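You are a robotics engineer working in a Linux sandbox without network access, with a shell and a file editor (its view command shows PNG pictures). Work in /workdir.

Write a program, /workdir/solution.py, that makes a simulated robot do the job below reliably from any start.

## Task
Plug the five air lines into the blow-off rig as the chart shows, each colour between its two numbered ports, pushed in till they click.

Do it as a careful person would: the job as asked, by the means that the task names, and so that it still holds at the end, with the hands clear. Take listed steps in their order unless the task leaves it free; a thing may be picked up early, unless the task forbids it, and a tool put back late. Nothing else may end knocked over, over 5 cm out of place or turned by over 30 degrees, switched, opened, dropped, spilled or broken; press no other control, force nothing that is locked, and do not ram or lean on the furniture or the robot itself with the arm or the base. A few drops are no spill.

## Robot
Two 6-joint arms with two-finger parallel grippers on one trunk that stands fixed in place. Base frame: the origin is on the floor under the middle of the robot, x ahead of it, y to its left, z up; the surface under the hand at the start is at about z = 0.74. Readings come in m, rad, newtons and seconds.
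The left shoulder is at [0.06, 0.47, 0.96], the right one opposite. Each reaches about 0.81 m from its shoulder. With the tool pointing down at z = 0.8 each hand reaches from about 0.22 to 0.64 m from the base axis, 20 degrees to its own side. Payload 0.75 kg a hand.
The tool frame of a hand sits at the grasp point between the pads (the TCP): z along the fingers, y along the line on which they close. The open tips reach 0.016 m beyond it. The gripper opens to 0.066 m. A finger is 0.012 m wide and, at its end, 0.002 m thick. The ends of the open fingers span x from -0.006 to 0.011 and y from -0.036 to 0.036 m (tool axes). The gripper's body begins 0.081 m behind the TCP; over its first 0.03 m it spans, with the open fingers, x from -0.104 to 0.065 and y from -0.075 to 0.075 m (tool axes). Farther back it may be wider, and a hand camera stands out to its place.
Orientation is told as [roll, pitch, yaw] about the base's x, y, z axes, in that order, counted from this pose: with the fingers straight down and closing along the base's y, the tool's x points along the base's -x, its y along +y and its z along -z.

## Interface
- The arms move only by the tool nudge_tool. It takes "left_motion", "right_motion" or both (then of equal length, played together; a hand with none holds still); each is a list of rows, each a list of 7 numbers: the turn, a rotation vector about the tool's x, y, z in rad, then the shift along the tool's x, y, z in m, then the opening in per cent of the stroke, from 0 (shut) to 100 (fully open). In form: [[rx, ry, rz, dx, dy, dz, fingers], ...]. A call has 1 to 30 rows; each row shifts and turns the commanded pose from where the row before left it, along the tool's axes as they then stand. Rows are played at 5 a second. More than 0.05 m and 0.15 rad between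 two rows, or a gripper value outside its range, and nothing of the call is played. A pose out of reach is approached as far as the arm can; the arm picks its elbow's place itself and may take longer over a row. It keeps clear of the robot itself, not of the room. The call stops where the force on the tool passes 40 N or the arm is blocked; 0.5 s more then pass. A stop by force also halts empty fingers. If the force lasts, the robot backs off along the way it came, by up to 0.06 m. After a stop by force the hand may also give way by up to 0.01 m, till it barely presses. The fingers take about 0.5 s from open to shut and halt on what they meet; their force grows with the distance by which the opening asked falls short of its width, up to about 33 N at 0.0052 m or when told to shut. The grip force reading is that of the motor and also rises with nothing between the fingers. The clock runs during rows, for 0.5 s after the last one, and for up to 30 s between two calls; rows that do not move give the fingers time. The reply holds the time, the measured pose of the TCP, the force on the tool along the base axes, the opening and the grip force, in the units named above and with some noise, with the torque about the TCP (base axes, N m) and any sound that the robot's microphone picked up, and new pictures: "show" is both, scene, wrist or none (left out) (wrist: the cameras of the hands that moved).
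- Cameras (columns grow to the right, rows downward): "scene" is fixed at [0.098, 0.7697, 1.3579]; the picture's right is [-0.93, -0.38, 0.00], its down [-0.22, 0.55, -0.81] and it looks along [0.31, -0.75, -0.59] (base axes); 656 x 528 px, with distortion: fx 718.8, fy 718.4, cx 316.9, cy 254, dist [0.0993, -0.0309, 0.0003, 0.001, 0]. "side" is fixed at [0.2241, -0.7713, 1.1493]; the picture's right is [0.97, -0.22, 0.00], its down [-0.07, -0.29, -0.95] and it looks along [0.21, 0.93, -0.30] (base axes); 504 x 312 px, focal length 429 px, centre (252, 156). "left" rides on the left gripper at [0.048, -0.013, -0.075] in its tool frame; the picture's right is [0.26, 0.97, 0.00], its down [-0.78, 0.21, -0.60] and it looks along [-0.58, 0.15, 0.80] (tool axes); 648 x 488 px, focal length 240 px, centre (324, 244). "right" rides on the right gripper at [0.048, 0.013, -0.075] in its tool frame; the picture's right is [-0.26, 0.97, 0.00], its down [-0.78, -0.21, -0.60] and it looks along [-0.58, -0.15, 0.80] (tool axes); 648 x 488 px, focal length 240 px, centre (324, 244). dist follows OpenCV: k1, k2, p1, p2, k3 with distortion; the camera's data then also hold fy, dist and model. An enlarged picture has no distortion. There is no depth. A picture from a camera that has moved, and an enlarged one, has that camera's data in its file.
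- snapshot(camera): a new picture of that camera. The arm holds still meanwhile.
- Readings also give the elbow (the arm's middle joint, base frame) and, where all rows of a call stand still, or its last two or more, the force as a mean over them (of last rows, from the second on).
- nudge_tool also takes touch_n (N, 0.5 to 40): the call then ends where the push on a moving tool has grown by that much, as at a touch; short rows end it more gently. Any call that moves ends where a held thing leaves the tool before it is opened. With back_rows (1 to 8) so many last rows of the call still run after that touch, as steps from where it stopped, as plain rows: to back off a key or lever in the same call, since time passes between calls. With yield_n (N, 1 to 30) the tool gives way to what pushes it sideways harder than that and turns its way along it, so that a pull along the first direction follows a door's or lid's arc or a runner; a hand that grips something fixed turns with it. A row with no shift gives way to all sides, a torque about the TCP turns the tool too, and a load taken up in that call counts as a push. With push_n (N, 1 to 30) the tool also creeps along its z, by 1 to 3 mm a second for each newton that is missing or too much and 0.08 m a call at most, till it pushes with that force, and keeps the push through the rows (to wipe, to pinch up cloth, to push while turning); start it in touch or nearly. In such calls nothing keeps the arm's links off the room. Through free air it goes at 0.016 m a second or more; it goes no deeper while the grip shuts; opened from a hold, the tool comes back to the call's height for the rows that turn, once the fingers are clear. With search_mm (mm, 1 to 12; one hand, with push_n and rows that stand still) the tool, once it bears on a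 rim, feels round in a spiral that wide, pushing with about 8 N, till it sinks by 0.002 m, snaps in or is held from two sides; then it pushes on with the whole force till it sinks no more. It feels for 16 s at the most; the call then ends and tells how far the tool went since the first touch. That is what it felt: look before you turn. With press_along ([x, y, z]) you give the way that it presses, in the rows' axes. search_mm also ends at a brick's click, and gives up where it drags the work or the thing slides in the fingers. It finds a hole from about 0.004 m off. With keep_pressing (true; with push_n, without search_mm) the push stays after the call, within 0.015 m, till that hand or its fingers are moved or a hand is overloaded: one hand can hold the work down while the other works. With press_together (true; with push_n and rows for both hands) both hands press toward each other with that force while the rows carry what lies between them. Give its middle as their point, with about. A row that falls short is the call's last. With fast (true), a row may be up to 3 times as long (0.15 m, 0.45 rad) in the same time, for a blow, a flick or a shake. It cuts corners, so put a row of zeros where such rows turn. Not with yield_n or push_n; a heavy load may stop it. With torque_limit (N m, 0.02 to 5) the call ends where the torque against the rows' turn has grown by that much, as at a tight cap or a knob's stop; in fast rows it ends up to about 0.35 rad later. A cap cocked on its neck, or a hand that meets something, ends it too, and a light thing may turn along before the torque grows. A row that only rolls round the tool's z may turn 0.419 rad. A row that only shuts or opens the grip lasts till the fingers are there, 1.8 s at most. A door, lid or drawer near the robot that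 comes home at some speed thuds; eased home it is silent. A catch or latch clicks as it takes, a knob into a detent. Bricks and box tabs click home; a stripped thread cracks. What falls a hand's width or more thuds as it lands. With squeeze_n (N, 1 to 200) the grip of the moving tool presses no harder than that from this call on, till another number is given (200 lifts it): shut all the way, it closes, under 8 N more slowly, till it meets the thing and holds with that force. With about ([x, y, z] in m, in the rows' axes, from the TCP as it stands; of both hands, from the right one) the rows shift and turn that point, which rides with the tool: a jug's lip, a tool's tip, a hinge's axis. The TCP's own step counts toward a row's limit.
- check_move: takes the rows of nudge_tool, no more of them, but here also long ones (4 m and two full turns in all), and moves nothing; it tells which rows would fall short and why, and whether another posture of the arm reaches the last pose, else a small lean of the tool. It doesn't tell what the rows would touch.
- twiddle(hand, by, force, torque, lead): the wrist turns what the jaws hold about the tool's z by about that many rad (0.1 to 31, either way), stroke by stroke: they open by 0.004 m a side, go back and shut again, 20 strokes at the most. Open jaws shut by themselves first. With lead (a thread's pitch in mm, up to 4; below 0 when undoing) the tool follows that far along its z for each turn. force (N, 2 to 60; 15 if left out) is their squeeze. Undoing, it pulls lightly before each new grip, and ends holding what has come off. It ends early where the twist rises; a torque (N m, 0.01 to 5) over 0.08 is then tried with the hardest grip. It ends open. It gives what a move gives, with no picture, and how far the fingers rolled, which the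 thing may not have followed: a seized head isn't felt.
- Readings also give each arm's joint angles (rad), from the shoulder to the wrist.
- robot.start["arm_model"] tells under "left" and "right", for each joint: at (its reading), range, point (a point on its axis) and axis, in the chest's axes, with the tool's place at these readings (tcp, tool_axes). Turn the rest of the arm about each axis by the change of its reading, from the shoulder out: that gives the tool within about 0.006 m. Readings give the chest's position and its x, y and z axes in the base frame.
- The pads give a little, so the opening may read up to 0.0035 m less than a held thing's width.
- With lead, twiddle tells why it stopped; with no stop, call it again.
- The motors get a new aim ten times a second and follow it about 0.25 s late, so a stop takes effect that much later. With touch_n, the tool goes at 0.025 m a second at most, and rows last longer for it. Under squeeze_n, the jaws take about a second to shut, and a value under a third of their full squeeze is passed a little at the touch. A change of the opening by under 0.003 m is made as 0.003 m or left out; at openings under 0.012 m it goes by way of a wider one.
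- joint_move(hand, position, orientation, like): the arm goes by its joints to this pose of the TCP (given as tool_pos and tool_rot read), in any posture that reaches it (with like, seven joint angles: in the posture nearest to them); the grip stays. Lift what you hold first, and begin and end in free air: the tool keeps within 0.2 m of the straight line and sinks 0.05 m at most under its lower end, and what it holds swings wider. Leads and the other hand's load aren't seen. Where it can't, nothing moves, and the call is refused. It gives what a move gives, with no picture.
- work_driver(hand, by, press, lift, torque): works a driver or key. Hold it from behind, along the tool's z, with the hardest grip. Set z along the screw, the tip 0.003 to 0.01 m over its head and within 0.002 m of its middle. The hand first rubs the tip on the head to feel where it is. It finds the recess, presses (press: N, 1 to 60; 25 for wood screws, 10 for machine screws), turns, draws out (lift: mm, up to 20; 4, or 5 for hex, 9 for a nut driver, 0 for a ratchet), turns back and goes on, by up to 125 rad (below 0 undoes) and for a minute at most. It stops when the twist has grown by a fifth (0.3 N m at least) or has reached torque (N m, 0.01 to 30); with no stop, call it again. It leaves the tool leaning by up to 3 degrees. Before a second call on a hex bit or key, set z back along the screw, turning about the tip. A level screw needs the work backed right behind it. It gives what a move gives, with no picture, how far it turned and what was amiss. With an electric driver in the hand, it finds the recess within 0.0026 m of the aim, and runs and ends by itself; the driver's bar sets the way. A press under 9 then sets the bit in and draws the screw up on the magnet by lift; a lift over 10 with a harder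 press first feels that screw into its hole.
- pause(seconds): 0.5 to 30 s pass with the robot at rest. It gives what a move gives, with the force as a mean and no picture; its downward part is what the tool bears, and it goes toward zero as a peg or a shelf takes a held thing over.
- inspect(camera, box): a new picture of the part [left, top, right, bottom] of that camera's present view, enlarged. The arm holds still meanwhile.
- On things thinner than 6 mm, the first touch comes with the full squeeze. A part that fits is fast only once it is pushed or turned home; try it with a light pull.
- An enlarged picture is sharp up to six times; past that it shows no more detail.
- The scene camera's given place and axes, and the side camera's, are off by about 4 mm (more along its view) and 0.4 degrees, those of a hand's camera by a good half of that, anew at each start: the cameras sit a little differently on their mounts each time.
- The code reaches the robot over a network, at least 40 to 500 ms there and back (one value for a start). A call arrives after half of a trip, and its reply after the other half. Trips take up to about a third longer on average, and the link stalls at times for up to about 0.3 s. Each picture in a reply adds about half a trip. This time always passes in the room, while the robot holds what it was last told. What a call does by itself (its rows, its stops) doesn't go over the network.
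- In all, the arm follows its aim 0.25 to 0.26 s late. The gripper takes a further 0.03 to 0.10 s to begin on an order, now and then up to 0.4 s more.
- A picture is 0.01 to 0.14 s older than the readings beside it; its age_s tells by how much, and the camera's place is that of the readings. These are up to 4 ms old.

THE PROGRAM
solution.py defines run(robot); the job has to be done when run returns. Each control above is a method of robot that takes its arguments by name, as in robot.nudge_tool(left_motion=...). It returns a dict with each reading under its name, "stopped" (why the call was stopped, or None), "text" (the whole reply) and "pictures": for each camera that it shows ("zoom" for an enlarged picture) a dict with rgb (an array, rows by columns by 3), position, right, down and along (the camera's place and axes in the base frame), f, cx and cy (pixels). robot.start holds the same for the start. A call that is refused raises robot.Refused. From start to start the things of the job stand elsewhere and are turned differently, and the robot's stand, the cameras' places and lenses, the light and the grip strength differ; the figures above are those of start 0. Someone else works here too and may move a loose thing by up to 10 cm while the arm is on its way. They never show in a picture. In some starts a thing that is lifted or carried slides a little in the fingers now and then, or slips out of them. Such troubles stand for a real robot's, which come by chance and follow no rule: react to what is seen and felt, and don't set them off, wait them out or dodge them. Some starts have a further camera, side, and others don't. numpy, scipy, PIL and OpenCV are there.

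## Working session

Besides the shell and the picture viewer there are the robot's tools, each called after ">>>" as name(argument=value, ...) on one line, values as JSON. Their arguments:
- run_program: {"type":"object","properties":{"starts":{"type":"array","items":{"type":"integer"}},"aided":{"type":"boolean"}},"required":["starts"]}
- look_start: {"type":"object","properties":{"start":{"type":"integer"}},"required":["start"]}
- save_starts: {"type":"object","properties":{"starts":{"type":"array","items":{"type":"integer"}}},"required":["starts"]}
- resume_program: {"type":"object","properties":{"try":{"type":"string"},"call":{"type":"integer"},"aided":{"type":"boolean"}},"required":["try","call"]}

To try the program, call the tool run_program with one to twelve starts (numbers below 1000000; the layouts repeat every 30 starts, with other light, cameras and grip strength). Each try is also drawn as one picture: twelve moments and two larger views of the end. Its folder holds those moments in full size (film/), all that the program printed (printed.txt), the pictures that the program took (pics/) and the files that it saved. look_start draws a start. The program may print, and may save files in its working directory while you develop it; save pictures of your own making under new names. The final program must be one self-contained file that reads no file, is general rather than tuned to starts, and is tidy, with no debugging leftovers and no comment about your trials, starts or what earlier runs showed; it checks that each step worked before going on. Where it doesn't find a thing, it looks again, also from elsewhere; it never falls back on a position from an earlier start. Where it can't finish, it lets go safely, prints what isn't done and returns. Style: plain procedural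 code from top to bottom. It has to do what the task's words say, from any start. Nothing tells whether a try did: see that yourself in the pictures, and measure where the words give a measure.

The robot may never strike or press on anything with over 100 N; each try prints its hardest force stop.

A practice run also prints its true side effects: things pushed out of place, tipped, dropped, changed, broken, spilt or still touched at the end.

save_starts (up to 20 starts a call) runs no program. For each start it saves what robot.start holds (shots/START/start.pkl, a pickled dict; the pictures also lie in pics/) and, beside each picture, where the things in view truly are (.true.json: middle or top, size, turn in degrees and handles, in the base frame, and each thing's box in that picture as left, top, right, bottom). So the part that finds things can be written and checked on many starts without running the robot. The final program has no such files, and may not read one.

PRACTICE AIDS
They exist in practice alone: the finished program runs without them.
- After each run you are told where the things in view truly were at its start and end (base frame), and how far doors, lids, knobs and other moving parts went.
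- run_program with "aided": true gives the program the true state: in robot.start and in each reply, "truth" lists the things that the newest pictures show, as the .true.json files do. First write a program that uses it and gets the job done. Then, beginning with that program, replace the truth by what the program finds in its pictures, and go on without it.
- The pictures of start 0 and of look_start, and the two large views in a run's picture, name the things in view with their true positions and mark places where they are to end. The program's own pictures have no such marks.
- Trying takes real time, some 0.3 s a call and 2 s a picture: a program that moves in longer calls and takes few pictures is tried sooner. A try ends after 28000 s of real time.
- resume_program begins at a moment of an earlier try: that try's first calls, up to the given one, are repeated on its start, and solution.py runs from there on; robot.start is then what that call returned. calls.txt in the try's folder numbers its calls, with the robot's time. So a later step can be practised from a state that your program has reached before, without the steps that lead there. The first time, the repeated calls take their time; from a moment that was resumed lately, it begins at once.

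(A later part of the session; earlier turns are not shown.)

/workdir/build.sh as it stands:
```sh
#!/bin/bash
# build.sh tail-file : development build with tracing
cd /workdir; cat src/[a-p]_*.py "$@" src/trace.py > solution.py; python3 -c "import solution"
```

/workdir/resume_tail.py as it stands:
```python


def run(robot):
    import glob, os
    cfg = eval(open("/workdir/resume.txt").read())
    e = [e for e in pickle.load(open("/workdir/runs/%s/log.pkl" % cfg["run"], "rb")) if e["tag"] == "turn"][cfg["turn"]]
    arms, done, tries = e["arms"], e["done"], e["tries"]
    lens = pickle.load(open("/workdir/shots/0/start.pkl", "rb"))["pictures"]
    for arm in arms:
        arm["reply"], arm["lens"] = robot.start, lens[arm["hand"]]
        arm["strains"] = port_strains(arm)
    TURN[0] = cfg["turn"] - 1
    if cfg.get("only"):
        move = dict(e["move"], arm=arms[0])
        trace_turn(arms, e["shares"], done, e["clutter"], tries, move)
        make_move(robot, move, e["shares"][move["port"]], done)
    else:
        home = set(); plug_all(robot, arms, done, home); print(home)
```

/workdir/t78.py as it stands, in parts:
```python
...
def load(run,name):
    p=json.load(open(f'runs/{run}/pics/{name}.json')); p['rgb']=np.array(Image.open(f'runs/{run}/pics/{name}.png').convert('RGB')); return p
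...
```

```bash
cd /workdir && ls shots | tr '\n' ' '; echo; ls shots/3 shots/3/pics; echo; cat shots/3/pics/*scene*.true.json | head -c 2500; echo; ls runs | tail -15
```

```text
0 1 10 11 12 13 14 15 154 157 16 17 18 19 2 20 21 22 23 24 25 26 27 28 29 3 4 5 6 7 8 9 900 901 902 903 904 905 906 907 908 909 910 911 912 913 914 915 916 917 918 919 
shots/3:
pics
start.pkl

shots/3/pics:
000_left.json
000_left.png
000_left.true.json
000_right.json
000_right.png
000_right.true.json
000_scene.json
000_scene.png
000_scene.true.json
000_side.json
000_side.png
000_side.true.json

{"time_s": 0.0, "things": [{"name": "green air line", "centre": [0.284, 0.213, 0.743], "corners": [[0.204, 0.222, 0.742], [0.204, 0.187, 0.742], [0.382, 0.194, 0.747], [0.38, 0.24, 0.747]], "top_z": 0.747, "box": [256, 426, 430, 500]}, {"name": "green air plug", "centre": [0.404, 0.241, 0.747], "size": [0.016, 0.014, 0.049], "yaw": 92.0, "tilt": 90, "foot_top_z": [0.74, 0.754], "box": [216, 443, 258, 463]}, {"name": "green air plug", "centre": [0.405, 0.193, 0.747], "size": [0.016, 0.014, 0.049], "yaw": 88.0, "tilt": 90, "foot_top_z": [0.74, 0.754], "box": [234, 412, 274, 432]}, {"name": "blue air line", "centre": [0.329, 0.146, 0.743], "corners": [[0.244, 0.146, 0.742], [0.421, 0.109, 0.747], [0.429, 0.157, 0.747], [0.25, 0.174, 0.742]], "top_z": 0.747, "box": [248, 371, 402, 452]}, {"name": "blue air plug", "centre": [0.453, 0.152, 0.747], "size": [0.016, 0.014, 0.049], "yaw": 79.0, "tilt": 90, "foot_top_z": [0.74, 0.754], "box": [217, 379, 251, 399]}, {"name": "blue air plug", "centre": [0.445, 0.105, 0.747], "size": [0.016, 0.014, 0.049], "yaw": 80.0, "tilt": 90, "foot_top_z": [0.74, 0.754], "box": [239, 357, 273, 376]}, {"name": "yellow air line", "centre": [0.325, 0.004, 0.743], "corners": [[0.246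, -0.004, 0.742], [0.419, -0.031, 0.747], [0.425, 0.016, 0.747], [0.249, 0.033, 0.742]], "top_z": 0.747, "box": [296, 309, 430, 372]}, {"name": "yellow air plug", "centre": [0.448, 0.013, 0.747], "size": [0.016, 0.014, 0.049], "yaw": 83.0, "tilt": 90, "foot_top_z": [0.74, 0.754], "box": [265, 316, 298, 333]}, {"name": "yellow air plug", "centre": [0.442, -0.034, 0.747], "size": [0.016, 0.014, 0.049], "yaw": 83.0, "tilt": 90, "foot_top_z": [0.74, 0.754], "box": [283, 298, 314, 315]}, {"name": "red air line", "centre": [0.299, -0.087, 0.743], "corners": [[0.214, -0.09, 0.742], [0.391, -0.127, 0.747], [0.399, -0.079, 0.747], [0.223, -0.055, 0.742]], "top_z": 0.747, "box": [337, 278, 466, 337]}, {"name": "red air plug", "centre": [0.422, -0.083, 0.747], "size": [0.016, 0.014, 0.049], "yaw": 81.0, "tilt": 90, "foot_top_z": [0.74, 0.754], "box": [309, 283, 338, 299]}, {"name": "red air plug", "centre": [0.414, -0.13, 0.747], "size": [0.016, 0.014, 0.049], "yaw": 81.0, "tilt": 90, "foot_top_z": [0.74, 0.754], "box": [324, 267, 354, 283]}, {"name": "black air line", "centre": [0.398, -0.276, 0.743], "corners": [[0.326, -0.314, 0.742], [0.348, -0.343, 0.742], [0.489, -0.235, 0.747], [0.46, -0.197, 0.747]], "top_z": 0.747, "box": [319, 219, 426, 249]}, {"name": "black
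041_start209
042_start209
043_start187
044_start210
044_start212
044_start214
044_start217
044_start221
044_start223
044_start226
044_start229
044_start230
044_start232
044_start234
044_start239
```

```bash
cd /workdir && d=$(ls -d runs/044*232* runs/044*/*232* 2>/dev/null | head -1); echo $d; ls $d; head -20 $d/calls.txt; grep -ci click $d/calls.txt; cat $d/printed.txt; echo; cat resume_tail3.py | head -60; cat res.sh
```

```text
runs/044_start232
calls.txt
film
film.png
pics
printed.txt
solution.py
1 8.6 s nudge_tool
2 11.3 s nudge_tool
3 13.6 s nudge_tool
4 13.8 s snapshot
5 19.1 s nudge_tool
6 19.3 s snapshot
7 24.5 s nudge_tool
8 24.7 s snapshot
9 26.9 s nudge_tool
10 27.1 s snapshot
11 29.6 s nudge_tool
12 29.8 s snapshot
13 32.4 s nudge_tool
14 34.7 s nudge_tool
15 34.9 s snapshot
16 40.4 s nudge_tool
17 40.6 s snapshot
18 46.1 s nudge_tool
19 46.3 s snapshot
20 48.6 s nudge_tool
0
Trying again: the fingers missed the plug
All ten plugs are home.



_let_go, _behind = let_go, get_behind
def peek(robot, arm, tag):
    r = robot.inspect(camera=arm["hand"], box=[170, 120, 490, 360])
    trace("missed", arm, r["pictures"]["zoom"])
    t = [t for t in r["truth"] if t["name"] == "black air plug"]
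    say(" peek", tag, [(x["centre"], x["yaw"]) for x in t])
def let_go(robot, arm):
    peek(robot, arm, "held")
    ease_off(robot, arm)
    peek(robot, arm, "eased")
    set_grip(robot, arm, AJAR + 5)
    peek(robot, arm, "open")
    tool = true_tool(arm)
    travel(robot, arm, [shifted(tool, -0.02 * tool[:3, 2]), shifted(tool, 0.03 * Z - 0.03 * tool[:3, 2])])
    peek(robot, arm, "away")
#!/bin/bash
# res.sh RUN TURN [only]
cd /workdir; echo "dict(run='$1', turn=$2, only='$3')" > resume.txt; ./build.sh resume_tail.py; grep "^== $2 " runs/$1/say.txt
```

```bash
cd /workdir && python3 - <<'E'
import json,glob,collections
names=collections.Counter()
for s in range(30):
    t=json.load(open(f'shots/{s}/pics/000_scene.true.json'))
    for x in t['things']: names[x['name']]+=1
print(names)
t=json.load(open('shots/3/pics/000_scene.true.json'))
for x in t['things']:
    if 'air' not in x['name'] : print(x)
E
tail -3 runs/044_start232/calls.txt; tail -3 runs/044_start210/calls.txt; grep -n "^def " solution.py | sed -n 1,200p
```

```text
Counter({'green air plug': 60, 'blue air plug': 60, 'yellow air plug': 60, 'red air plug': 60, 'black air plug': 60, 'green air line': 30, 'blue air line': 30, 'yellow air line': 30, 'red air line': 30, 'black air line': 30, 'bored steel block': 29, 'air line chart': 1})
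{'name': 'bored steel block', 'centre': [0.342, -0.385, 0.758], 'size': [0.042, 0.042, 0.036], 'yaw': -87.0, 'tilt': 0, 'foot_top_z': [0.74, 0.776], 'box': [411, 187, 440, 218]}
594 1014.8 s nudge_tool
595 1015.0 s inspect
596 1017.4 s nudge_tool
588 1117.7 s nudge_tool
589 1118.0 s inspect
590 1120.8 s nudge_tool
69:def pose(position=(0, 0, 0), turn=np.eye(3)):
75:def euler(axes, angles):
79:def inverse(a):
83:def placed(a, points):
87:def shifted(a, shift):
91:def moved(a, change):
96:def change_to(a, b):
100:def hand_pose(position, tilt, yaw=0.0, roll=0.0):
105:def unit(vectors):
111:def read_pose(reply, hand):
116:def camera_pose(picture):
121:def new_arm(start, hand):
140:def forward(arm, joints):
152:def backward(arm, tool, joints):
164:def joint_terms(arm, joints):
171:def true_tool(arm, joints=None):
177:def true_seat(arm):
181:def joints_for(arm, tool):
195:def expected_camera(arm, picture):
214:def learn(arm, rates, expected_doubt, change, doubt):
221:def take_readings(arm, reply, loaded=False):
232:def send(robot, arm, aims, grip=None, rest=1, loaded=False):
254:def line_between(a, b, stride):
260:def leading(arm, joints, way):
266:def straight(arm, direction):
270:def sweep(arm, a, b, stride):
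281:def toward(arm, joints, tool):
291:def travel(robot, arm, tools, grip=None, stride=0.025, onward=None):
303:def slide(robot, arm, shift, stride=0.01, **options):
310:def glide(robot, arm, point, goal, steps):
320:def set_grip(robot, arm, grip):
327:def project(picture, points):
336:def sample(image, pixels):
344:def channels(picture, blur=0.8):
355:def find_edges(image, pixels, normals, rises, reach):
376:def fit_pose(picture, image, edges, seen, first, expected, doubt, reaches):
406:def from_camera(camera, points):
410:def spaced(a, b, count):
414:def spread_of(*sizes):
420:def rig_edges():
448:def contrast(picture, image, views, pairs, rises):
460:def straddling(step):
465:def search_rig(pictures):
482:def likely_cameras(picture, expected):
497:def search_camera(picture, image, expected):
515:def locate_camera(arm, picture, search=False):
533:def finger_edges(side):
546:def locate_fingers(arm, pictures):
569:def behind_hexagon(points, eye):
579:def plug_edges(eye):
614:def fit_plug(picture, image, camera, guess, doubt):
625:def close_look(robot, arm, points, least=150):
639:def ramp(values, low, high):
643:def finger_mask(picture, seat):
655:def tones(picture):
662:def wide_paints(arm, picture, camera):
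671:def paints(against_bench):
686:def on_bench(picture, camera, image, height):
694:def painted_cells(picture, camera, shades):
701:def stencil(yaw, *boxes):
714:def plug_guesses(layers, colour):
734:def likeness(picture, shades, camera, plugs, colour):
754:def best_fit(picture, image, shades, camera, guesses, colour, doubt):
765:def spread_out(guess, *ranges):
773:def rolled(guesses):
777:def fit_lying(picture, image, shades, camera, guess, colour):
799:def fit_held(arm, picture, held, colour):
816:def fit_in_port(arm, picture, camera, port):
828:def body_line(plug, start=-0.014, end=0.011):
832:def nearest(points, others):
836:def distinct(plugs):
845:def loose(plug, score, colour, camera):
854:def find_plugs(picture, camera, shades, colours, near=None):
870:def heading(plug):
874:def lying(x, y, yaw):
878:def in_port(port, depth=HOME_DEPTH, roll=0.0):
882:def grasp_pose(plug, tilt, skew=0.0, at=GRIP_AT):
893:def usual_hold(tilt):
898:def pushing_hold(tilt):
904:def carrying_pose(held, plug):
911:def hand_outline():
927:def room(tool, done):
936:def strain(arm, tool):
944:def grasp_strain(arm, tool, done):
949:def best_roll(arm, held, port):
958:def port_strains(arm):
966:def direct_way(arms, plug, port, done):
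980:def hose_from(port, other_y, finished):
988:def covered(plug, hose):
992:def shut_in(plug, port):
998:def share_out(plugs, done):
1010:def order_costs(shares, done):
1034:def obstacles(shares, port, clutter, more=()):
1041:def way_to_lay(arms, shares, port, done, clutter, coming=None):
1075:def follow_hose(plug, cells):
1089:def way_to_tug(arms, shares, port, done, clutter, tries):
1107:def way_for(arms, shares, port, done, clutter, tries):
1120:def next_move(arms, shares, done, clutter, tries):
1138:def snapshot(robot, arm):
1142:def to_side(arm, distance):
1147:def fly(robot, arm, tool):
1158:def lookout(arm, distance=0.3, x=-0.155, z=0.2):
1162:def go_to(robot, arm, tool):
1167:def give_way(robot, arms, arm):
1173:def calibrate(robot, arm, attempt):
1191:def look_around(robot, arm):
1198:def survey(robot, arms, done):
1226:def plug_box(plug):
1230:def port_box(port):
1234:def look_at_held(robot, arm, colour, held, port=None):
1248:def depth_in_port(robot, arm, port):
1256:def behind(tool, back, up):
1261:def lower(robot, arm, tool):
1270:def pinch(robot, arm, grasp, opening):
1281:def plug_wide(width):
1285:def sight_plug(robot, arm, colour, plug, tilt, skew):
1308:def pick(robot, arm, colour, plug, tilt, skew, done):
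1328:def tug(robot, arm, colour, hose, spot, tilt, skew):
1343:def ease_off(robot, arm, onward=np.zeros(3)):
1349:def let_go(robot, arm):
1357:def lay_down(robot, arm, held, spot):
1366:def tip_offset(arm, held, port):
1371:def line_up(robot, arm, held, port):
1393:def press(robot, arm, held, port, force):
1404:def feed_in(robot, arm, held, port):
1422:def get_behind(robot, arm, held, port):
1438:def push_home(robot, arm, port, done):
1458:def draw_out(robot, arm, port):
1474:def empty_hand(robot, arm):
1487:def get_ready(robot, arms):
1504:def make_move(robot, move, plug, done):
1518:def advance(robot, arms, done, tries):
1530:def check_ports(robot, arms, done, home):
1551:def plug_all(robot, arms, done, home):
1568:def run(robot):
```

View /workdir/shots/3/pics/000_side.png

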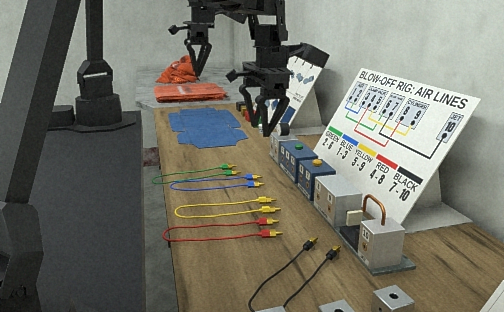

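```bash
cd /workdir && python3 - <<'E'
import os,glob
from PIL import Image, ImageDraw
have={}
for d in sorted(glob.glob('shots/*'),key=lambda p:int(p.split('/')[1])):
    s=int(d.split('/')[1])
    if os.path.exists(d+'/pics/000_side.png'): have.setdefault(s%30,d)
print(len(have),sorted(have), 'missing',[k for k in range(30) if k not in have])
W,H=300,255
keys=sorted(have)
cols=6; rows=(len(keys)+cols-1)//cols
M=Image.new('RGB',(cols*W,rows*H),'white')
for i,k in enumerate(keys):
    im=Image.open(have[k]+'/pics/000_side.png').convert('RGB').crop((304,55,504,225)).resize((W,H),Image.LANCZOS)
    ImageDraw.Draw(im).text((3,3),have[k].split('/')[1],fill=(255,0,0))
    M.paste(im,((i%cols)*W,(i//cols)*H))
M.save('v/charts_all.png')
E
sed -n 1245,1284p solution.py; sed -n 1340,1356p solution.py; sed -n 1390,1585p solution.py
```

```text
30 [0, 1, 2, 3, 4, 5, 6, 7, 8, 9, 10, 11, 12, 13, 14, 15, 16, 17, 18, 19, 20, 21, 22, 23, 24, 25, 26, 27, 28, 29] missing []
    return new


def depth_in_port(robot, arm, port):
    """How deep a close look from above shows the right plug in a port; 0 if it shows none."""
    picture = close_look(robot, arm, np.r_[plug_box(in_port(port, CATCH_DEPTH)), port_box(port)])
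    camera = locate_camera(arm, picture)[0]
    score, depth = fit_in_port(arm, picture, camera, port)
    return depth if score > 0.2 else 0


def behind(tool, back, up):
    """A pose drawn back along the hand's forward line and raised."""
    return shifted(tool, back * np.cross(Z, tool[:3, 1]) + up * Z)


def lower(robot, arm, tool):
    """Bring the fingertips down to where this pose has them."""
    goal = placed(tool, FINGER_HEEL)
    for steps in (3, 1, 1):
        glide(robot, arm, FINGER_HEEL, goal, steps)
        if np.linalg.norm(placed(true_tool(arm), FINGER_HEEL) - goal) < 0.002:
            break


def pinch(robot, arm, grasp, opening):
    """Take what lies at a grasp. The fingers come shut and open just over it, which parts the hoses
    that lie there. Gives the width of what they hold."""
    set_grip(robot, arm, 8)
    travel(robot, arm, [behind(grasp, 0.012, 0.028), behind(grasp, 0, 0.02)], stride=0.015, onward=-Z)
    glide(robot, arm, FINGER_HEEL, placed(grasp, FINGER_HEEL) + 0.0175 * Z, 1)
    set_grip(robot, arm, opening)
    lower(robot, arm, grasp)
    return set_grip(robot, arm, 0)


def plug_wide(width):
    return 0.0105 < width < 0.0175


    let_go(robot, arm)


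def ease_off(robot, arm, onward=np.zeros(3)):
    """Take the load off the joints, and lead them for the way that the hand goes next."""
    easy = leading(arm, arm["joints"], straight(arm, onward))
    send(robot, arm, line_between(forward(arm, arm["aim"])[0], forward(arm, easy)[0], 0.015))


def let_go(robot, arm):
    """Open the fingers a little and draw them out along their length."""
    ease_off(robot, arm)
    set_grip(robot, arm, AJAR + 5)
    tool = true_tool(arm)
    travel(robot, arm, [shifted(tool, -0.02 * tool[:3, 2]), shifted(tool, 0.03 * Z - 0.03 * tool[:3, 2])])


    return held


def press(robot, arm, held, port, force):
    """Push harder by so many newtons, and steer the plug back on the port's axis. The soft joints
    need their aims changed by the shift and by what the force bends them."""
    aside = tip_offset(arm, held, port) * [0, 1, 1]
    turn, rates = arm["base"][:3, :3].T, forward(arm, arm["joints"])[1]
    shift, force = turn @ (0.0003 * force * X - 0.7 * aside), turn @ (force * X - 800 * aside)
    change = np.linalg.solve(rates, np.r_[shift, 0, 0, 0]) + rates[:3].T @ force / STIFFNESS
    way = line_between(forward(arm, arm["aim"])[0], forward(arm, arm["aim"] + change)[0], 0.04)
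    return send(robot, arm, way, rest=2, loaded=True)


def feed_in(robot, arm, held, port):
    """Feed a held plug into its port as far as the catch, and leave it there."""
    for _ in range(2):
        held = line_up(robot, arm, held, port)
        for depth in (0.001, 0.004):
            slide(robot, arm, (X * depth - tip_offset(arm, held, port)) * [1, 0.7, 0.7], loaded=True, rest=2)
        for _ in range(6):
            moving = press(robot, arm, held, port, 2.5)
            if not moving or tip_offset(arm, held, port)[0] > CATCH_DEPTH:
                break
        if tip_offset(arm, held, port)[0] > 0.005:
            return let_go(robot, arm)
        ease_off(robot, arm, -X)
        glide(robot, arm, placed(held, X * PLUG_TIP), np.array([-0.012, PORT_Y[port], 0]), 5)
        held = look_at_held(robot, arm, COLOUR[port], held, port)
    raise Trouble("the plug did not go into its port")


def get_behind(robot, arm, held, port):
    """Bring the fingers down astride the hose of the plug in a port, and up to its hexagon. Tells
    whether they got there."""
    roll, tip = best_roll(arm, held, port)[1], placed(held, X * PLUG_TIP)
    way = [shifted(carrying_pose(held, in_port(port, -0.028, roll)), 0.025 * Z),
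           shifted(carrying_pose(held, in_port(port, -0.01, roll)), 0.002 * Z)]
    if not travel(robot, arm, way, AJAR + 10, onward=X):
        raise Trouble("the hand was stopped behind the plug")
    locate_camera(arm, close_look(robot, arm, np.r_[plug_box(in_port(port, CATCH_DEPTH)), port_box(port)]))
    glide(robot, arm, tip, np.array([0.001, PORT_Y[port], 0]), 3)
    if np.linalg.norm(tip_offset(arm, held, port)[1:]) > 0.003:
        return False
    set_grip(robot, arm, ASTRIDE)
    return glide(robot, arm, tip, np.array([CATCH_DEPTH - 0.001, PORT_Y[port], 0]), 2)


def push_home(robot, arm, port, done):
    """Push on the back of the plug's hexagon, harder and harder: held in the grip it would bind in
    the port or slide. Tells whether it has clicked or stands firm at its full depth."""
    for tilt, steps in PUSHES:
        held, clicked, depth = pushing_hold(tilt), False, 0
        if get_behind(robot, arm, held, port):
            for step in steps:
                moving = press(robot, arm, held, port, step)
                clicked, depth = "snap" in arm["reply"]["text"], max(depth, tip_offset(arm, held, port)[0])
                if clicked or not moving or depth >= HOME_DEPTH + 0.005:
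                    break
        let_go(robot, arm)
        if not clicked and depth >= HOME_DEPTH + 0.005:
            done.remove(port)
            raise Trouble("the plug did not stay in its port")
        if clicked or depth > HOME_DEPTH - 0.001:
            return True
    return False


def draw_out(robot, arm, port):
    """Take a plug that has not clicked by its hexagon, and draw it straight out of its port. Tells
    whether it came; if not, it is let go."""
    held = usual_hold(20)
    tool = carrying_pose(held, in_port(port, CATCH_DEPTH, best_roll(arm, held, port)[1]))
    travel(robot, arm, [shifted(tool, -0.03 * tool[:3, 2]), shifted(tool, -0.015 * tool[:3, 2])], AJAR + 5)
    lower(robot, arm, tool)
    if plug_wide(set_grip(robot, arm, 0)):
        ease_off(robot, arm, -X)
        glide(robot, arm, placed(held, X * PLUG_TIP), np.array([-0.016, PORT_Y[port], 0]), 6)
    if tip_offset(arm, held, port)[0] < -0.005:
        return True
    let_go(robot, arm)
    return False


def empty_hand(robot, arm):
    """After a mishap, put down on the bench whatever the hand still holds, and rise."""
    tool = true_tool(arm)
    if arm["grip"] == 0 and arm["reply"][arm["hand"] + "_grip_width"] > 0.002:
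        height = placed(tool, FINGER_HEEL)[2] - BENCH
        if height > 0.02:
            back = shifted(tool, X * min(-0.1 - tool[0, 3], 0))
            travel(robot, arm, [back, shifted(back, Z * (0.01 - height))])
    let_go(robot, arm)


# ---------------------------------------------------------------- the job

def get_ready(robot, arms):
    """Find the rig with the fixed cameras, if need be again with the hands out of the way. Then learn
    both arms' errors. Tells whether that worked."""
    pictures = {name: picture for name, picture in robot.start["pictures"].items() if name in ("scene", "side")}
    for attempt in range(5):
        rig, score = search_rig(list(pictures.values()))
        for arm in arms:
            arm["base"] = inverse(rig)
            go_to(robot, arm, lookout(arm))
        if score > (20 if attempt else 40) and all(calibrate(robot, arm, attempt) for arm in arms):
            for arm in arms:
                arm["strains"] = port_strains(arm)
            return True
        pictures = {name: robot.snapshot(camera=name)["pictures"][name] for name in pictures}
    return False


def make_move(robot, move, plug, done):
    arm, port, tilt, skew = (move[key] for key in ("arm", "port", "tilt", "skew"))
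    if move["kind"] == "tug":
        tug(robot, arm, COLOUR[port], move["hose"], move["spot"], tilt, skew)
        return
    held = pick(robot, arm, COLOUR[port], plug, tilt, skew, done)
    if move["kind"] == "lay":
        lay_down(robot, arm, held, move["spot"])
        return
    feed_in(robot, arm, held, port)
    done.add(port)
    push_home(robot, arm, port, done)


def advance(robot, arms, done, tries):
    """Look over the bench and make the best move. Tells whether there was one."""
    shares, clutter = survey(robot, arms, done)
    move = next_move(arms, shares, done, clutter, tries)
    if move is None:
        return False
    give_way(robot, arms, move["arm"])
    tries[move["port"]] += 1
    make_move(robot, move, shares[move["port"]], done)
    return True


def check_ports(robot, arms, done, home):
    """Look at each port from above, and push again on any plug that is not plainly home. One that
    still does not click has to come out, since a hose may be caught before it."""
    for group in ({1, 2}, {3, 4, 5}, {6, 7}, {8, 9}, {10}):
        y = np.mean([PORT_Y[port] for port in group])
        arm = min(arms, key=lambda arm: sum(arm["strains"][20, port] for port in group))
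        give_way(robot, arms, arm)
        go_to(robot, arm, lookout(arm, arm["side"] * (y - arm["base"][1, 3]), -0.1, 0.11))
        depths = {port: depth_in_port(robot, arm, port) for port in sorted(group)}
        done |= {port for port in group if depths[port] > CATCH_DEPTH - 0.003}
        home -= {port for port in group if depths[port] <= HOME_DEPTH - 0.002}
        home |= {port for port in group if depths[port] > HOME_DEPTH - 0.002}
        for port in sorted(group & done - home):
            fly(robot, arm, shifted(carrying_pose(pushing_hold(14), in_port(port, -0.028)), 0.04 * Z))
            if push_home(robot, arm, port, done):
                home.add(port)
            elif draw_out(robot, arm, port):
                done.remove(port)
                raise Trouble("the plug did not click")


def plug_all(robot, arms, done, home):
    """Fill the ports and check them, starting afresh from a look after each mishap. done holds the
    ports with a plug in them, and home those whose plugs were then seen or felt to be home."""
    tries, checks = dict.fromkeys(PORT_Y, 0), 0
    for _ in range(70):
        try:
            if len(done) < len(PORT_Y) and sum(tries.values()) < 50 and advance(robot, arms, done, tries):
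                continue
            if len(home) == len(PORT_Y) or checks == 5:
                break
            checks += 1
            check_ports(robot, arms, done, home)
        except (Trouble, robot.Refused) as trouble:
            print("Trying again:", trouble)
            empty_hand(robot, arms[0])


def run(robot):
    arms = [new_arm(robot.start, hand) for hand in ("left", "right")]
    done, home = set(), set()
    try:
        if not get_ready(robot, arms):
            raise Trouble("the rig was not found")
        plug_all(robot, arms, done, home)
        for arm in arms:
            go_to(robot, arm, lookout(arm))
    except (Trouble, robot.Refused) as trouble:
        print("Stopped:", trouble)
        for arm in arms:
            empty_hand(robot, arm)
    for port in sorted(set(PORT_Y) - home):
        print("Not done: the %s plug %s port %d" % (
            COLOUR[port], "may not have clicked in" if port in done else "is not in", port))
    if len(home) == len(PORT_Y):
        print("All ten plugs are home.")
```

View /workdir/v/charts_all.png

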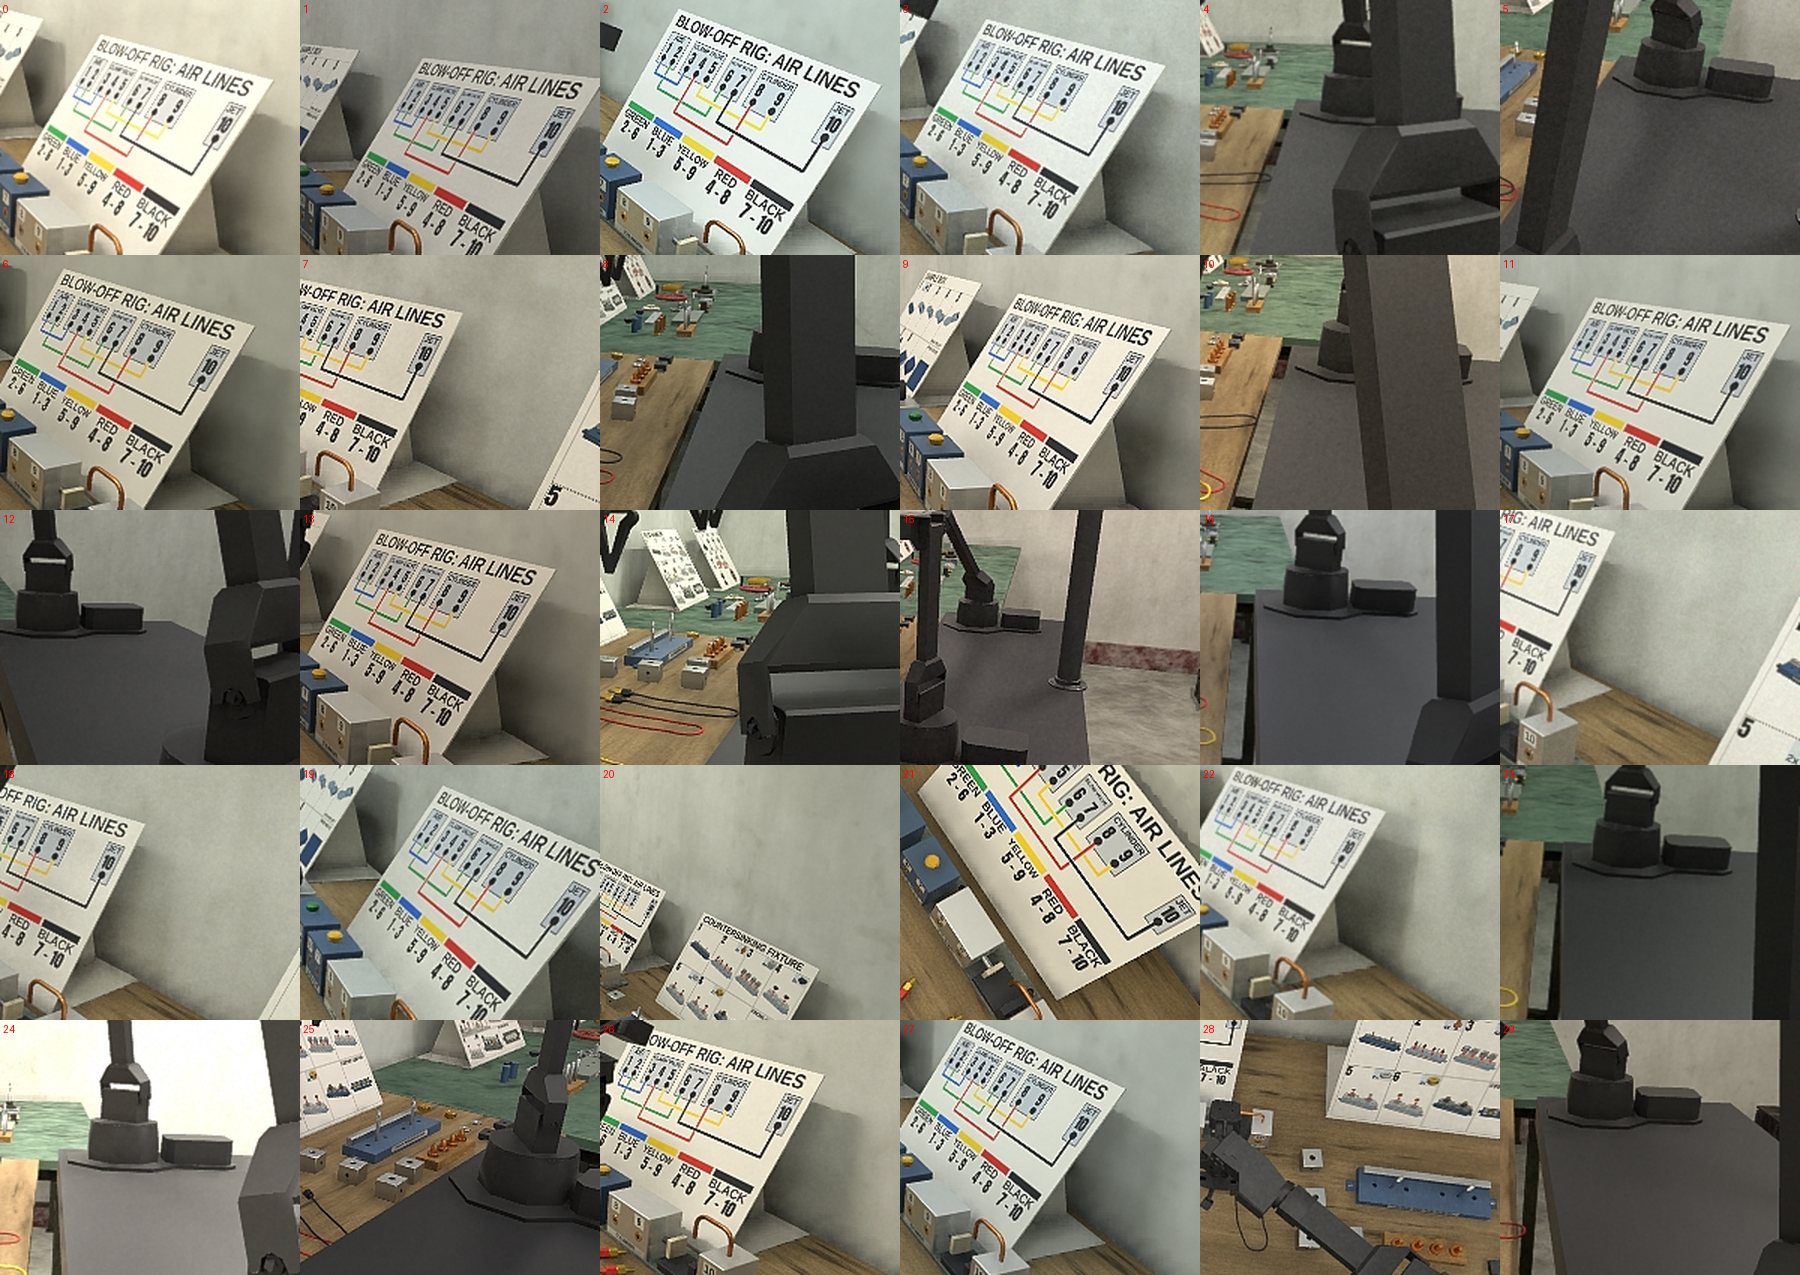

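```bash
cd /workdir && python3 - <<'E'
import pickle,numpy as np
from PIL import Image, ImageDraw
keys=[4,5,7,8,10,12,14,15,16,17,18,20,23,24,25,28,29]
W,H=360,300
cols=5; rows=(len(keys)+cols-1)//cols
M=Image.new('RGB',(cols*W,rows*H),'white')
P=np.array([[x,y,z] for x,z in ((0.62,0.78),(0.74,1.0)) for y in (-0.22,0.22)])
for i,k in enumerate(keys):
    st=pickle.load(open(f'shots/{k}/start.pkl','rb'))
    best=None
    for n,p in st['pictures'].items():
        d=P-np.array(p['position']); z=d@np.array(p['along'])
        if (z<0.05).any(): continue
        u=p['cx']+p['f']*(d@np.array(p['right']))/z; v=p['cy']+p['f']*(d@np.array(p['down']))/z
        h,w=p['rgb'].shape[:2]
        full=(u.max()-u.min())*(v.max()-v.min())
        box=(max(0,u.min()-10),max(0,v.min()-10),min(w,u.max()+10),min(h,v.max()+10))
        if box[2]<=box[0] or box[3]<=box[1]: continue
        a=(box[2]-box[0])*(box[3]-box[1]); s=a*min(1,a/full)**2
        if best is None or s>best[0]: best=(s,n,box)
    if best is None: print(k,'none'); continue
    im=Image.fromarray(st['pictures'][best[1]]['rgb']).crop([int(b) for b in best[2]]).resize((W,H),Image.LANCZOS)
    ImageDraw.Draw(im).text((3,3),f'{k} {best[1]}',fill=(255,0,0))
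    M.paste(im,((i%cols)*W,(i//cols)*H))
M.save('v/charts_rest.png')
E
cat resume_tail.py; cat build.sh; sed -n 121,139p solution.py; sed -n 1142,1190p solution.py; sed -n 221,326p solution.py
```

```text
def run(robot):
    import glob, os
    cfg = eval(open("/workdir/resume.txt").read())
    e = [e for e in pickle.load(open("/workdir/runs/%s/log.pkl" % cfg["run"], "rb")) if e["tag"] == "turn"][cfg["turn"]]
    arms, done, tries = e["arms"], e["done"], e["tries"]
    lens = pickle.load(open("/workdir/shots/0/start.pkl", "rb"))["pictures"]
    for arm in arms:
        arm["reply"], arm["lens"] = robot.start, lens[arm["hand"]]
        arm["strains"] = port_strains(arm)
    TURN[0] = cfg["turn"] - 1
    if cfg.get("only"):
        move = dict(e["move"], arm=arms[0])
        trace_turn(arms, e["shares"], done, e["clutter"], tries, move)
        make_move(robot, move, e["shares"][move["port"]], done)
    else:
        home = set(); plug_all(robot, arms, done, home); print(home)
#!/bin/bash
# build.sh tail-file : development build with tracing
cd /workdir; cat src/[a-p]_*.py "$@" src/trace.py > solution.py; python3 -c "import solution"
def new_arm(start, hand):
    """All that is kept about one arm."""
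    model, chest = start["arm_model"][hand], np.array(start["chest position"])
    at = np.array(model["at"])[JOINTS]
    arm = {"hand": hand, "side": 1 if hand == "left" else -1, "at": at,
           "range": np.array(model["range"])[JOINTS],
           "points": np.array(model["point"])[JOINTS] + chest,
           "axes": unit(np.array(model["axis"])[JOINTS]),
           "tool": pose(model["tcp"] + chest,
                        Rotation.from_matrix(np.array(model["tool_axes"]).T).as_matrix()),
           "seat": inverse(read_pose(start, hand)) @ camera_pose(start["pictures"][hand]),
           "errors": np.zeros(len(ERROR_SPREAD)), "doubt": np.diag(ERROR_SPREAD ** 2),
           "base": np.eye(4), "joints": at, "aim": at, "measured_at": at,
           "lens": start["pictures"][hand], "grip": 100.0}
    take_readings(arm, start)
    arm["aim"] = arm["joints"]
    return arm


def to_side(arm, distance):
    """The y that lies so far to the arm's side of the robot's middle."""
    return arm["base"][1, 3] + arm["side"] * distance


def fly(robot, arm, tool):
    """Go to a pose with the hand empty and open: up and back, across, and down."""
    here = true_tool(arm)
    way = [tool]
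    if np.linalg.norm((here - tool)[:2, 3]) > 0.03:
        way = [shifted(end, [min(-0.04 - end[0, 3], 0), 0, max(0.05 - end[2, 3], 0)])
               for end in (here, tool)] + way
    if not travel(robot, arm, way, 100, 0.04):
        raise Trouble("the %s hand was stopped on its way" % arm["hand"])


def lookout(arm, distance=0.3, x=-0.155, z=0.2):
    return hand_pose([x, to_side(arm, distance), z], 10, -10 * arm["side"])


def go_to(robot, arm, tool):
    if np.linalg.norm((true_tool(arm) - tool)[:3, 3]) > 0.02:
        fly(robot, arm, tool)


def give_way(robot, arms, arm):
    """Put the arm that works next first in the list, and send the other one to its lookout."""
    arms.sort(key=lambda other: other is not arm)
    go_to(robot, arms[1], lookout(arms[1]))


def calibrate(robot, arm, attempt):
    """Learn an arm's errors afresh by looking at the rig from several poses, other ones at each
    attempt. Tells whether all pictures bore each other out."""
    views = ((-0.155, 0.06, 0.17, 15, -10, 0), (-0.12, 0.10, 0.05, 33, 0, -8), (-0.08, 0.03, 0.04, 25, -10, -15),
             (-0.12, 0.16, 0.06, 15, 20, 0), (-0.08, 0.24, 0.04, 22, -15, 0))
    arm["errors"], arm["doubt"], pictures = 0 * ERROR_SPREAD, np.diag(ERROR_SPREAD ** 2), []
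    for x, y, z, tilt, yaw, roll in views:
        place = [x - 0.008 * attempt, to_side(arm, y + (0, 0.015, -0.015, 0.03, 0.045)[attempt]), z]
        travel(robot, arm, [hand_pose(place, tilt, arm["side"] * yaw, arm["side"] * roll)], 100, 0.04)
        picture = snapshot(robot, arm)
        if locate_camera(arm, picture, search=len(pictures) < 2)[1] < 0.45 - 0.025 * attempt:
            break
        pictures.append(picture)
    learnt = len(pictures) == len(views) and locate_fingers(arm, pictures)
    fly(robot, arm, lookout(arm))
    return learnt


def take_readings(arm, reply, loaded=False):
    hand = arm["hand"]
    read = np.array(reply[hand + "_joint angles"])[JOINTS]
    fine = backward(arm, read_pose(reply, hand), read)
    arm["joints"] = read if fine is None or np.abs(fine - read).max() > 0.01 else fine
    arm["reply"] = reply
    if not loaded:
        arm["aim"] = np.clip(arm["aim"], arm["joints"] + LEAD_DOWN - 0.005,
                             arm["joints"] + LEAD_UP + 0.005)


def send(robot, arm, aims, grip=None, rest=1, loaded=False):
    """Play aims (poses in the base frame), one row each. Tells whether all were played."""
    arm["grip"] = arm["grip"] if grip is None else float(np.clip(grip, 0, 100))
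    last, joints, rows = forward(arm, arm["aim"])[0], arm["aim"], []
    for aim in aims:
        step = inverse(last) @ aim
        turn = Rotation.from_matrix(step[:3, :3]).as_rotvec()
        rows.append([*np.round(turn, 5).tolist(), *step[:3, 3].tolist(), arm["grip"]])
        last, reached = aim, backward(arm, aim, joints)
        joints = joints if reached is None else reached
    rows += [[0, 0, 0, 0, 0, 0, arm["grip"]]] * rest
    for first in range(0, len(rows), 30):
        reply = robot.nudge_tool(**{arm["hand"] + "_motion": rows[first:first + 30]})
        if reply["stopped"]:
            break
    arm["aim"] = joints
    take_readings(arm, reply, loaded)
    if reply["stopped"] and "now the measured one" in reply["stopped"]:
        arm["aim"] = arm["joints"]
    return not reply["stopped"]


def line_between(a, b, stride):
    change = change_to(a, b)
    count = max(np.linalg.norm(change[:3]) / stride, np.linalg.norm(change[3:]) / 0.1, 1)
    return [moved(a, change * part) for part in np.linspace(0, 1, int(np.ceil(count)) + 1)[1:]]


def leading(arm, joints, way):
    """The aim that leads the joints for a move of the tool (shift and turn, base frame)."""
    share = np.clip(0.5 + np.linalg.solve(forward(arm, joints)[1], way) / 0.02, 0, 1)
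    return joints + LEAD_DOWN + (LEAD_UP - LEAD_DOWN) * share


def straight(arm, direction):
    return np.r_[arm["base"][:3, :3].T @ direction * 0.02, 0, 0, 0]


def sweep(arm, a, b, stride):
    """Aims from one set of joints to another. The tool goes straight but turns as the joints would
    turn it, which keeps the wrist from straightening on the way."""
    coarse = [forward(arm, joints)[0] for joints in np.linspace(a, b, 9)]
    turn = 8 * max(np.linalg.norm(change_to(*pair)[3:]) for pair in zip(coarse, coarse[1:]))
    start, end = coarse[0][:3, 3], coarse[-1][:3, 3]
    count = int(max(np.linalg.norm(end - start) / stride, turn / 0.1, np.abs(b - a).max() / 0.15)) + 2
    return [pose(place, forward(arm, joints)[0][:3, :3]) for place, joints in
            zip(np.linspace(start, end, count)[1:], np.linspace(a, b, count)[1:])]


def toward(arm, joints, tool):
    """The readings at which the tool is at a pose, or as far on its way there as the arm reaches."""
    here = true_tool(arm, joints)
    for part in np.linspace(1, 0.1, 10):
        found = joints_for(arm, moved(here, part * change_to(here, tool)))
        if found is not None and found[4] > 0.12:
            return found
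    return joints


def travel(robot, arm, tools, grip=None, stride=0.025, onward=None):
    """Go through true poses in straight lines. The last aim leads the joints for the way that the
    hand goes next (onward) or else the way that it came."""
    stops = [arm["joints"]]
    for tool in tools:
        stops.append(toward(arm, stops[-1], tool))
    came = change_to(forward(arm, stops[-2])[0], forward(arm, stops[-1])[0])
    last = leading(arm, stops[-1], came if onward is None else straight(arm, onward))
    aims = [arm["aim"], *stops[1:-1], last]
    return send(robot, arm, [aim for pair in zip(aims, aims[1:]) for aim in sweep(arm, *pair, stride)], grip)


def slide(robot, arm, shift, stride=0.01, **options):
    """Shift the aim without turning it."""
    aim = forward(arm, arm["aim"])[0]
    end = shifted(aim, arm["base"][:3, :3].T @ shift)
    return send(robot, arm, line_between(aim, end, stride), **options)


def glide(robot, arm, point, goal, steps):
    """Bring a point of the tool to a goal in steps, each making up for what the last one missed."""
    start = placed(true_tool(arm), point)
    for part in np.linspace(0, 1, steps + 1)[1:]:
        target = start + (goal - start) * part
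        if not slide(robot, arm, target - placed(true_tool(arm), point)):
            return False
    return True


def set_grip(robot, arm, grip):
    send(robot, arm, [], grip, rest=3)
    return arm["reply"][arm["hand"] + "_grip_width"]


# ---------------------------------------------------------------- fitting edges to pictures
```

View /workdir/v/charts_rest.png

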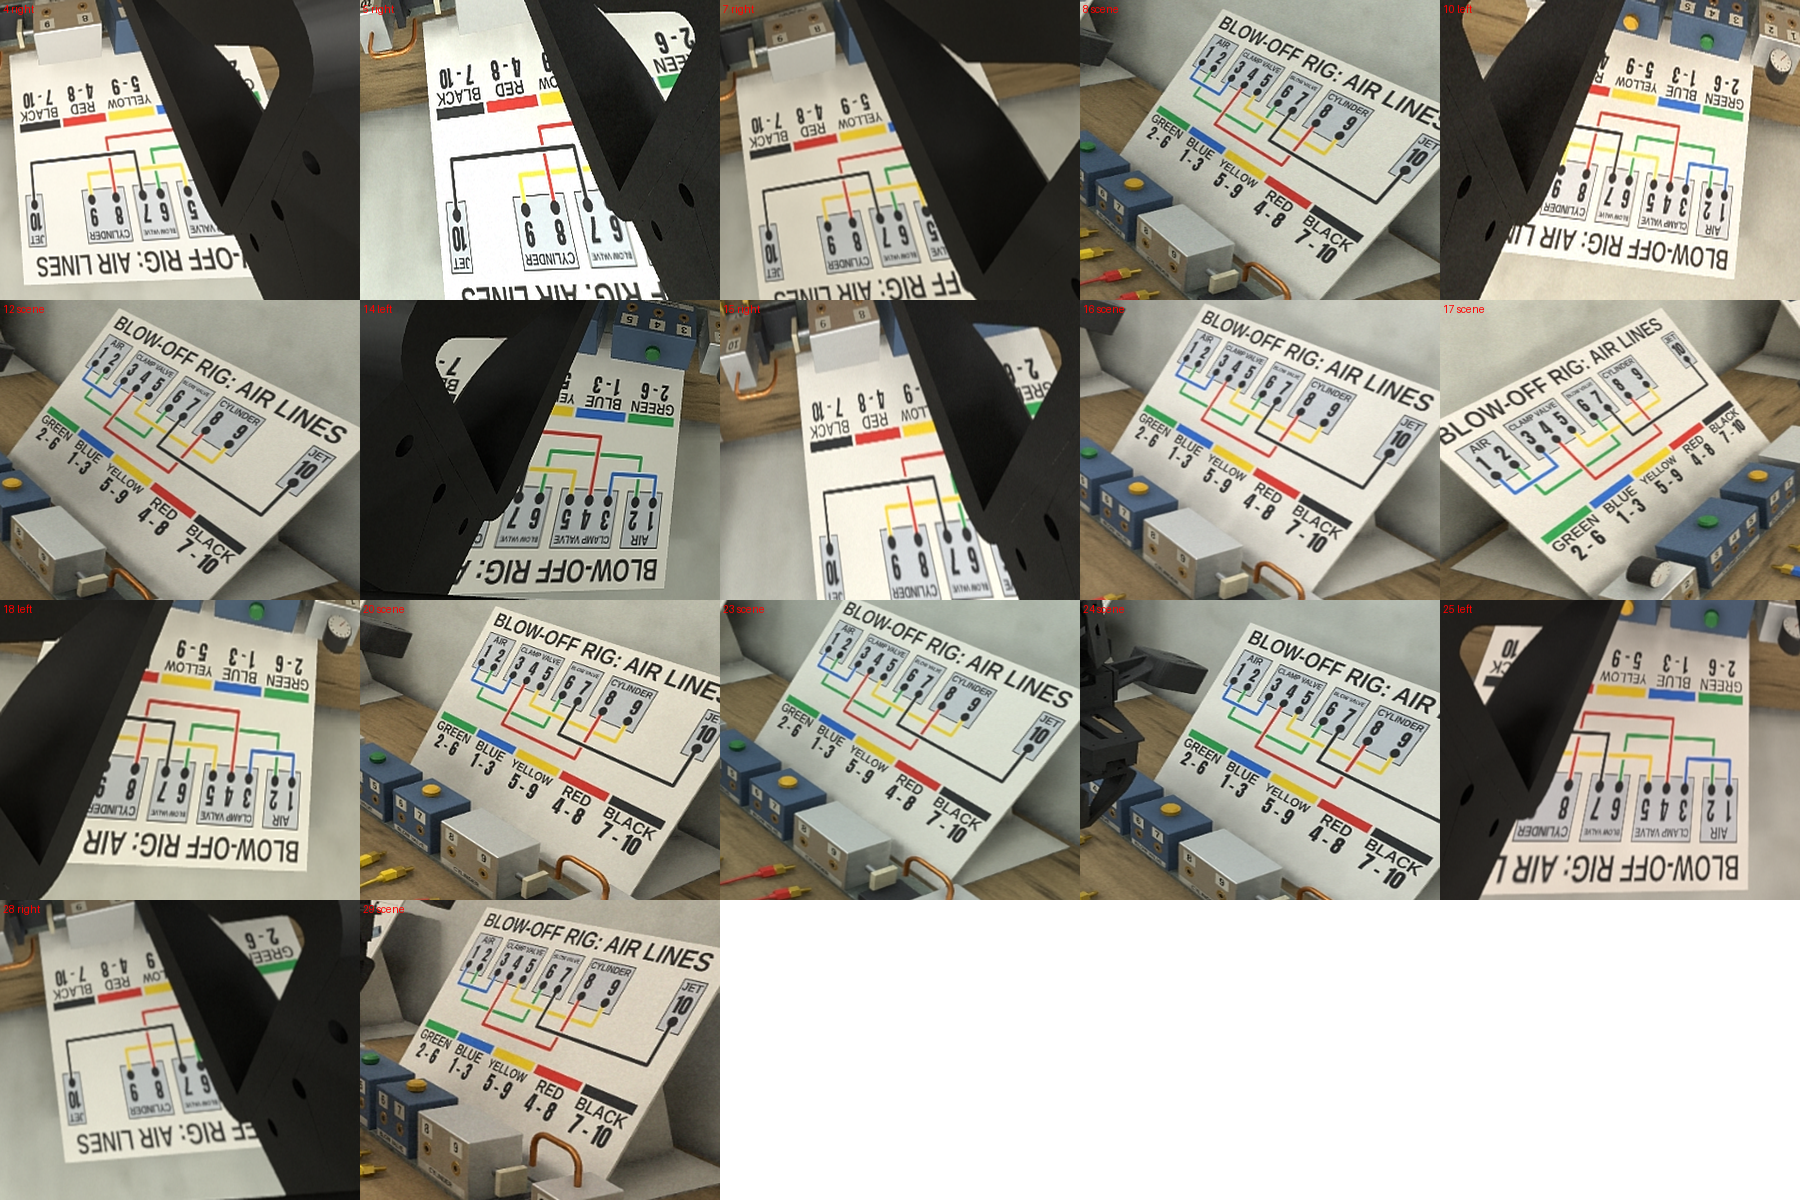

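>>> save_starts(starts=[232,210])

```text
shots/232: start.pkl, pics/000_scene.true.json, pics/000_right.true.json, pics/000_left.true.json, pics/000_side.true.json
shots/210: start.pkl, pics/000_scene.true.json, pics/000_right.true.json, pics/000_left.true.json, pics/000_side.true.json
```

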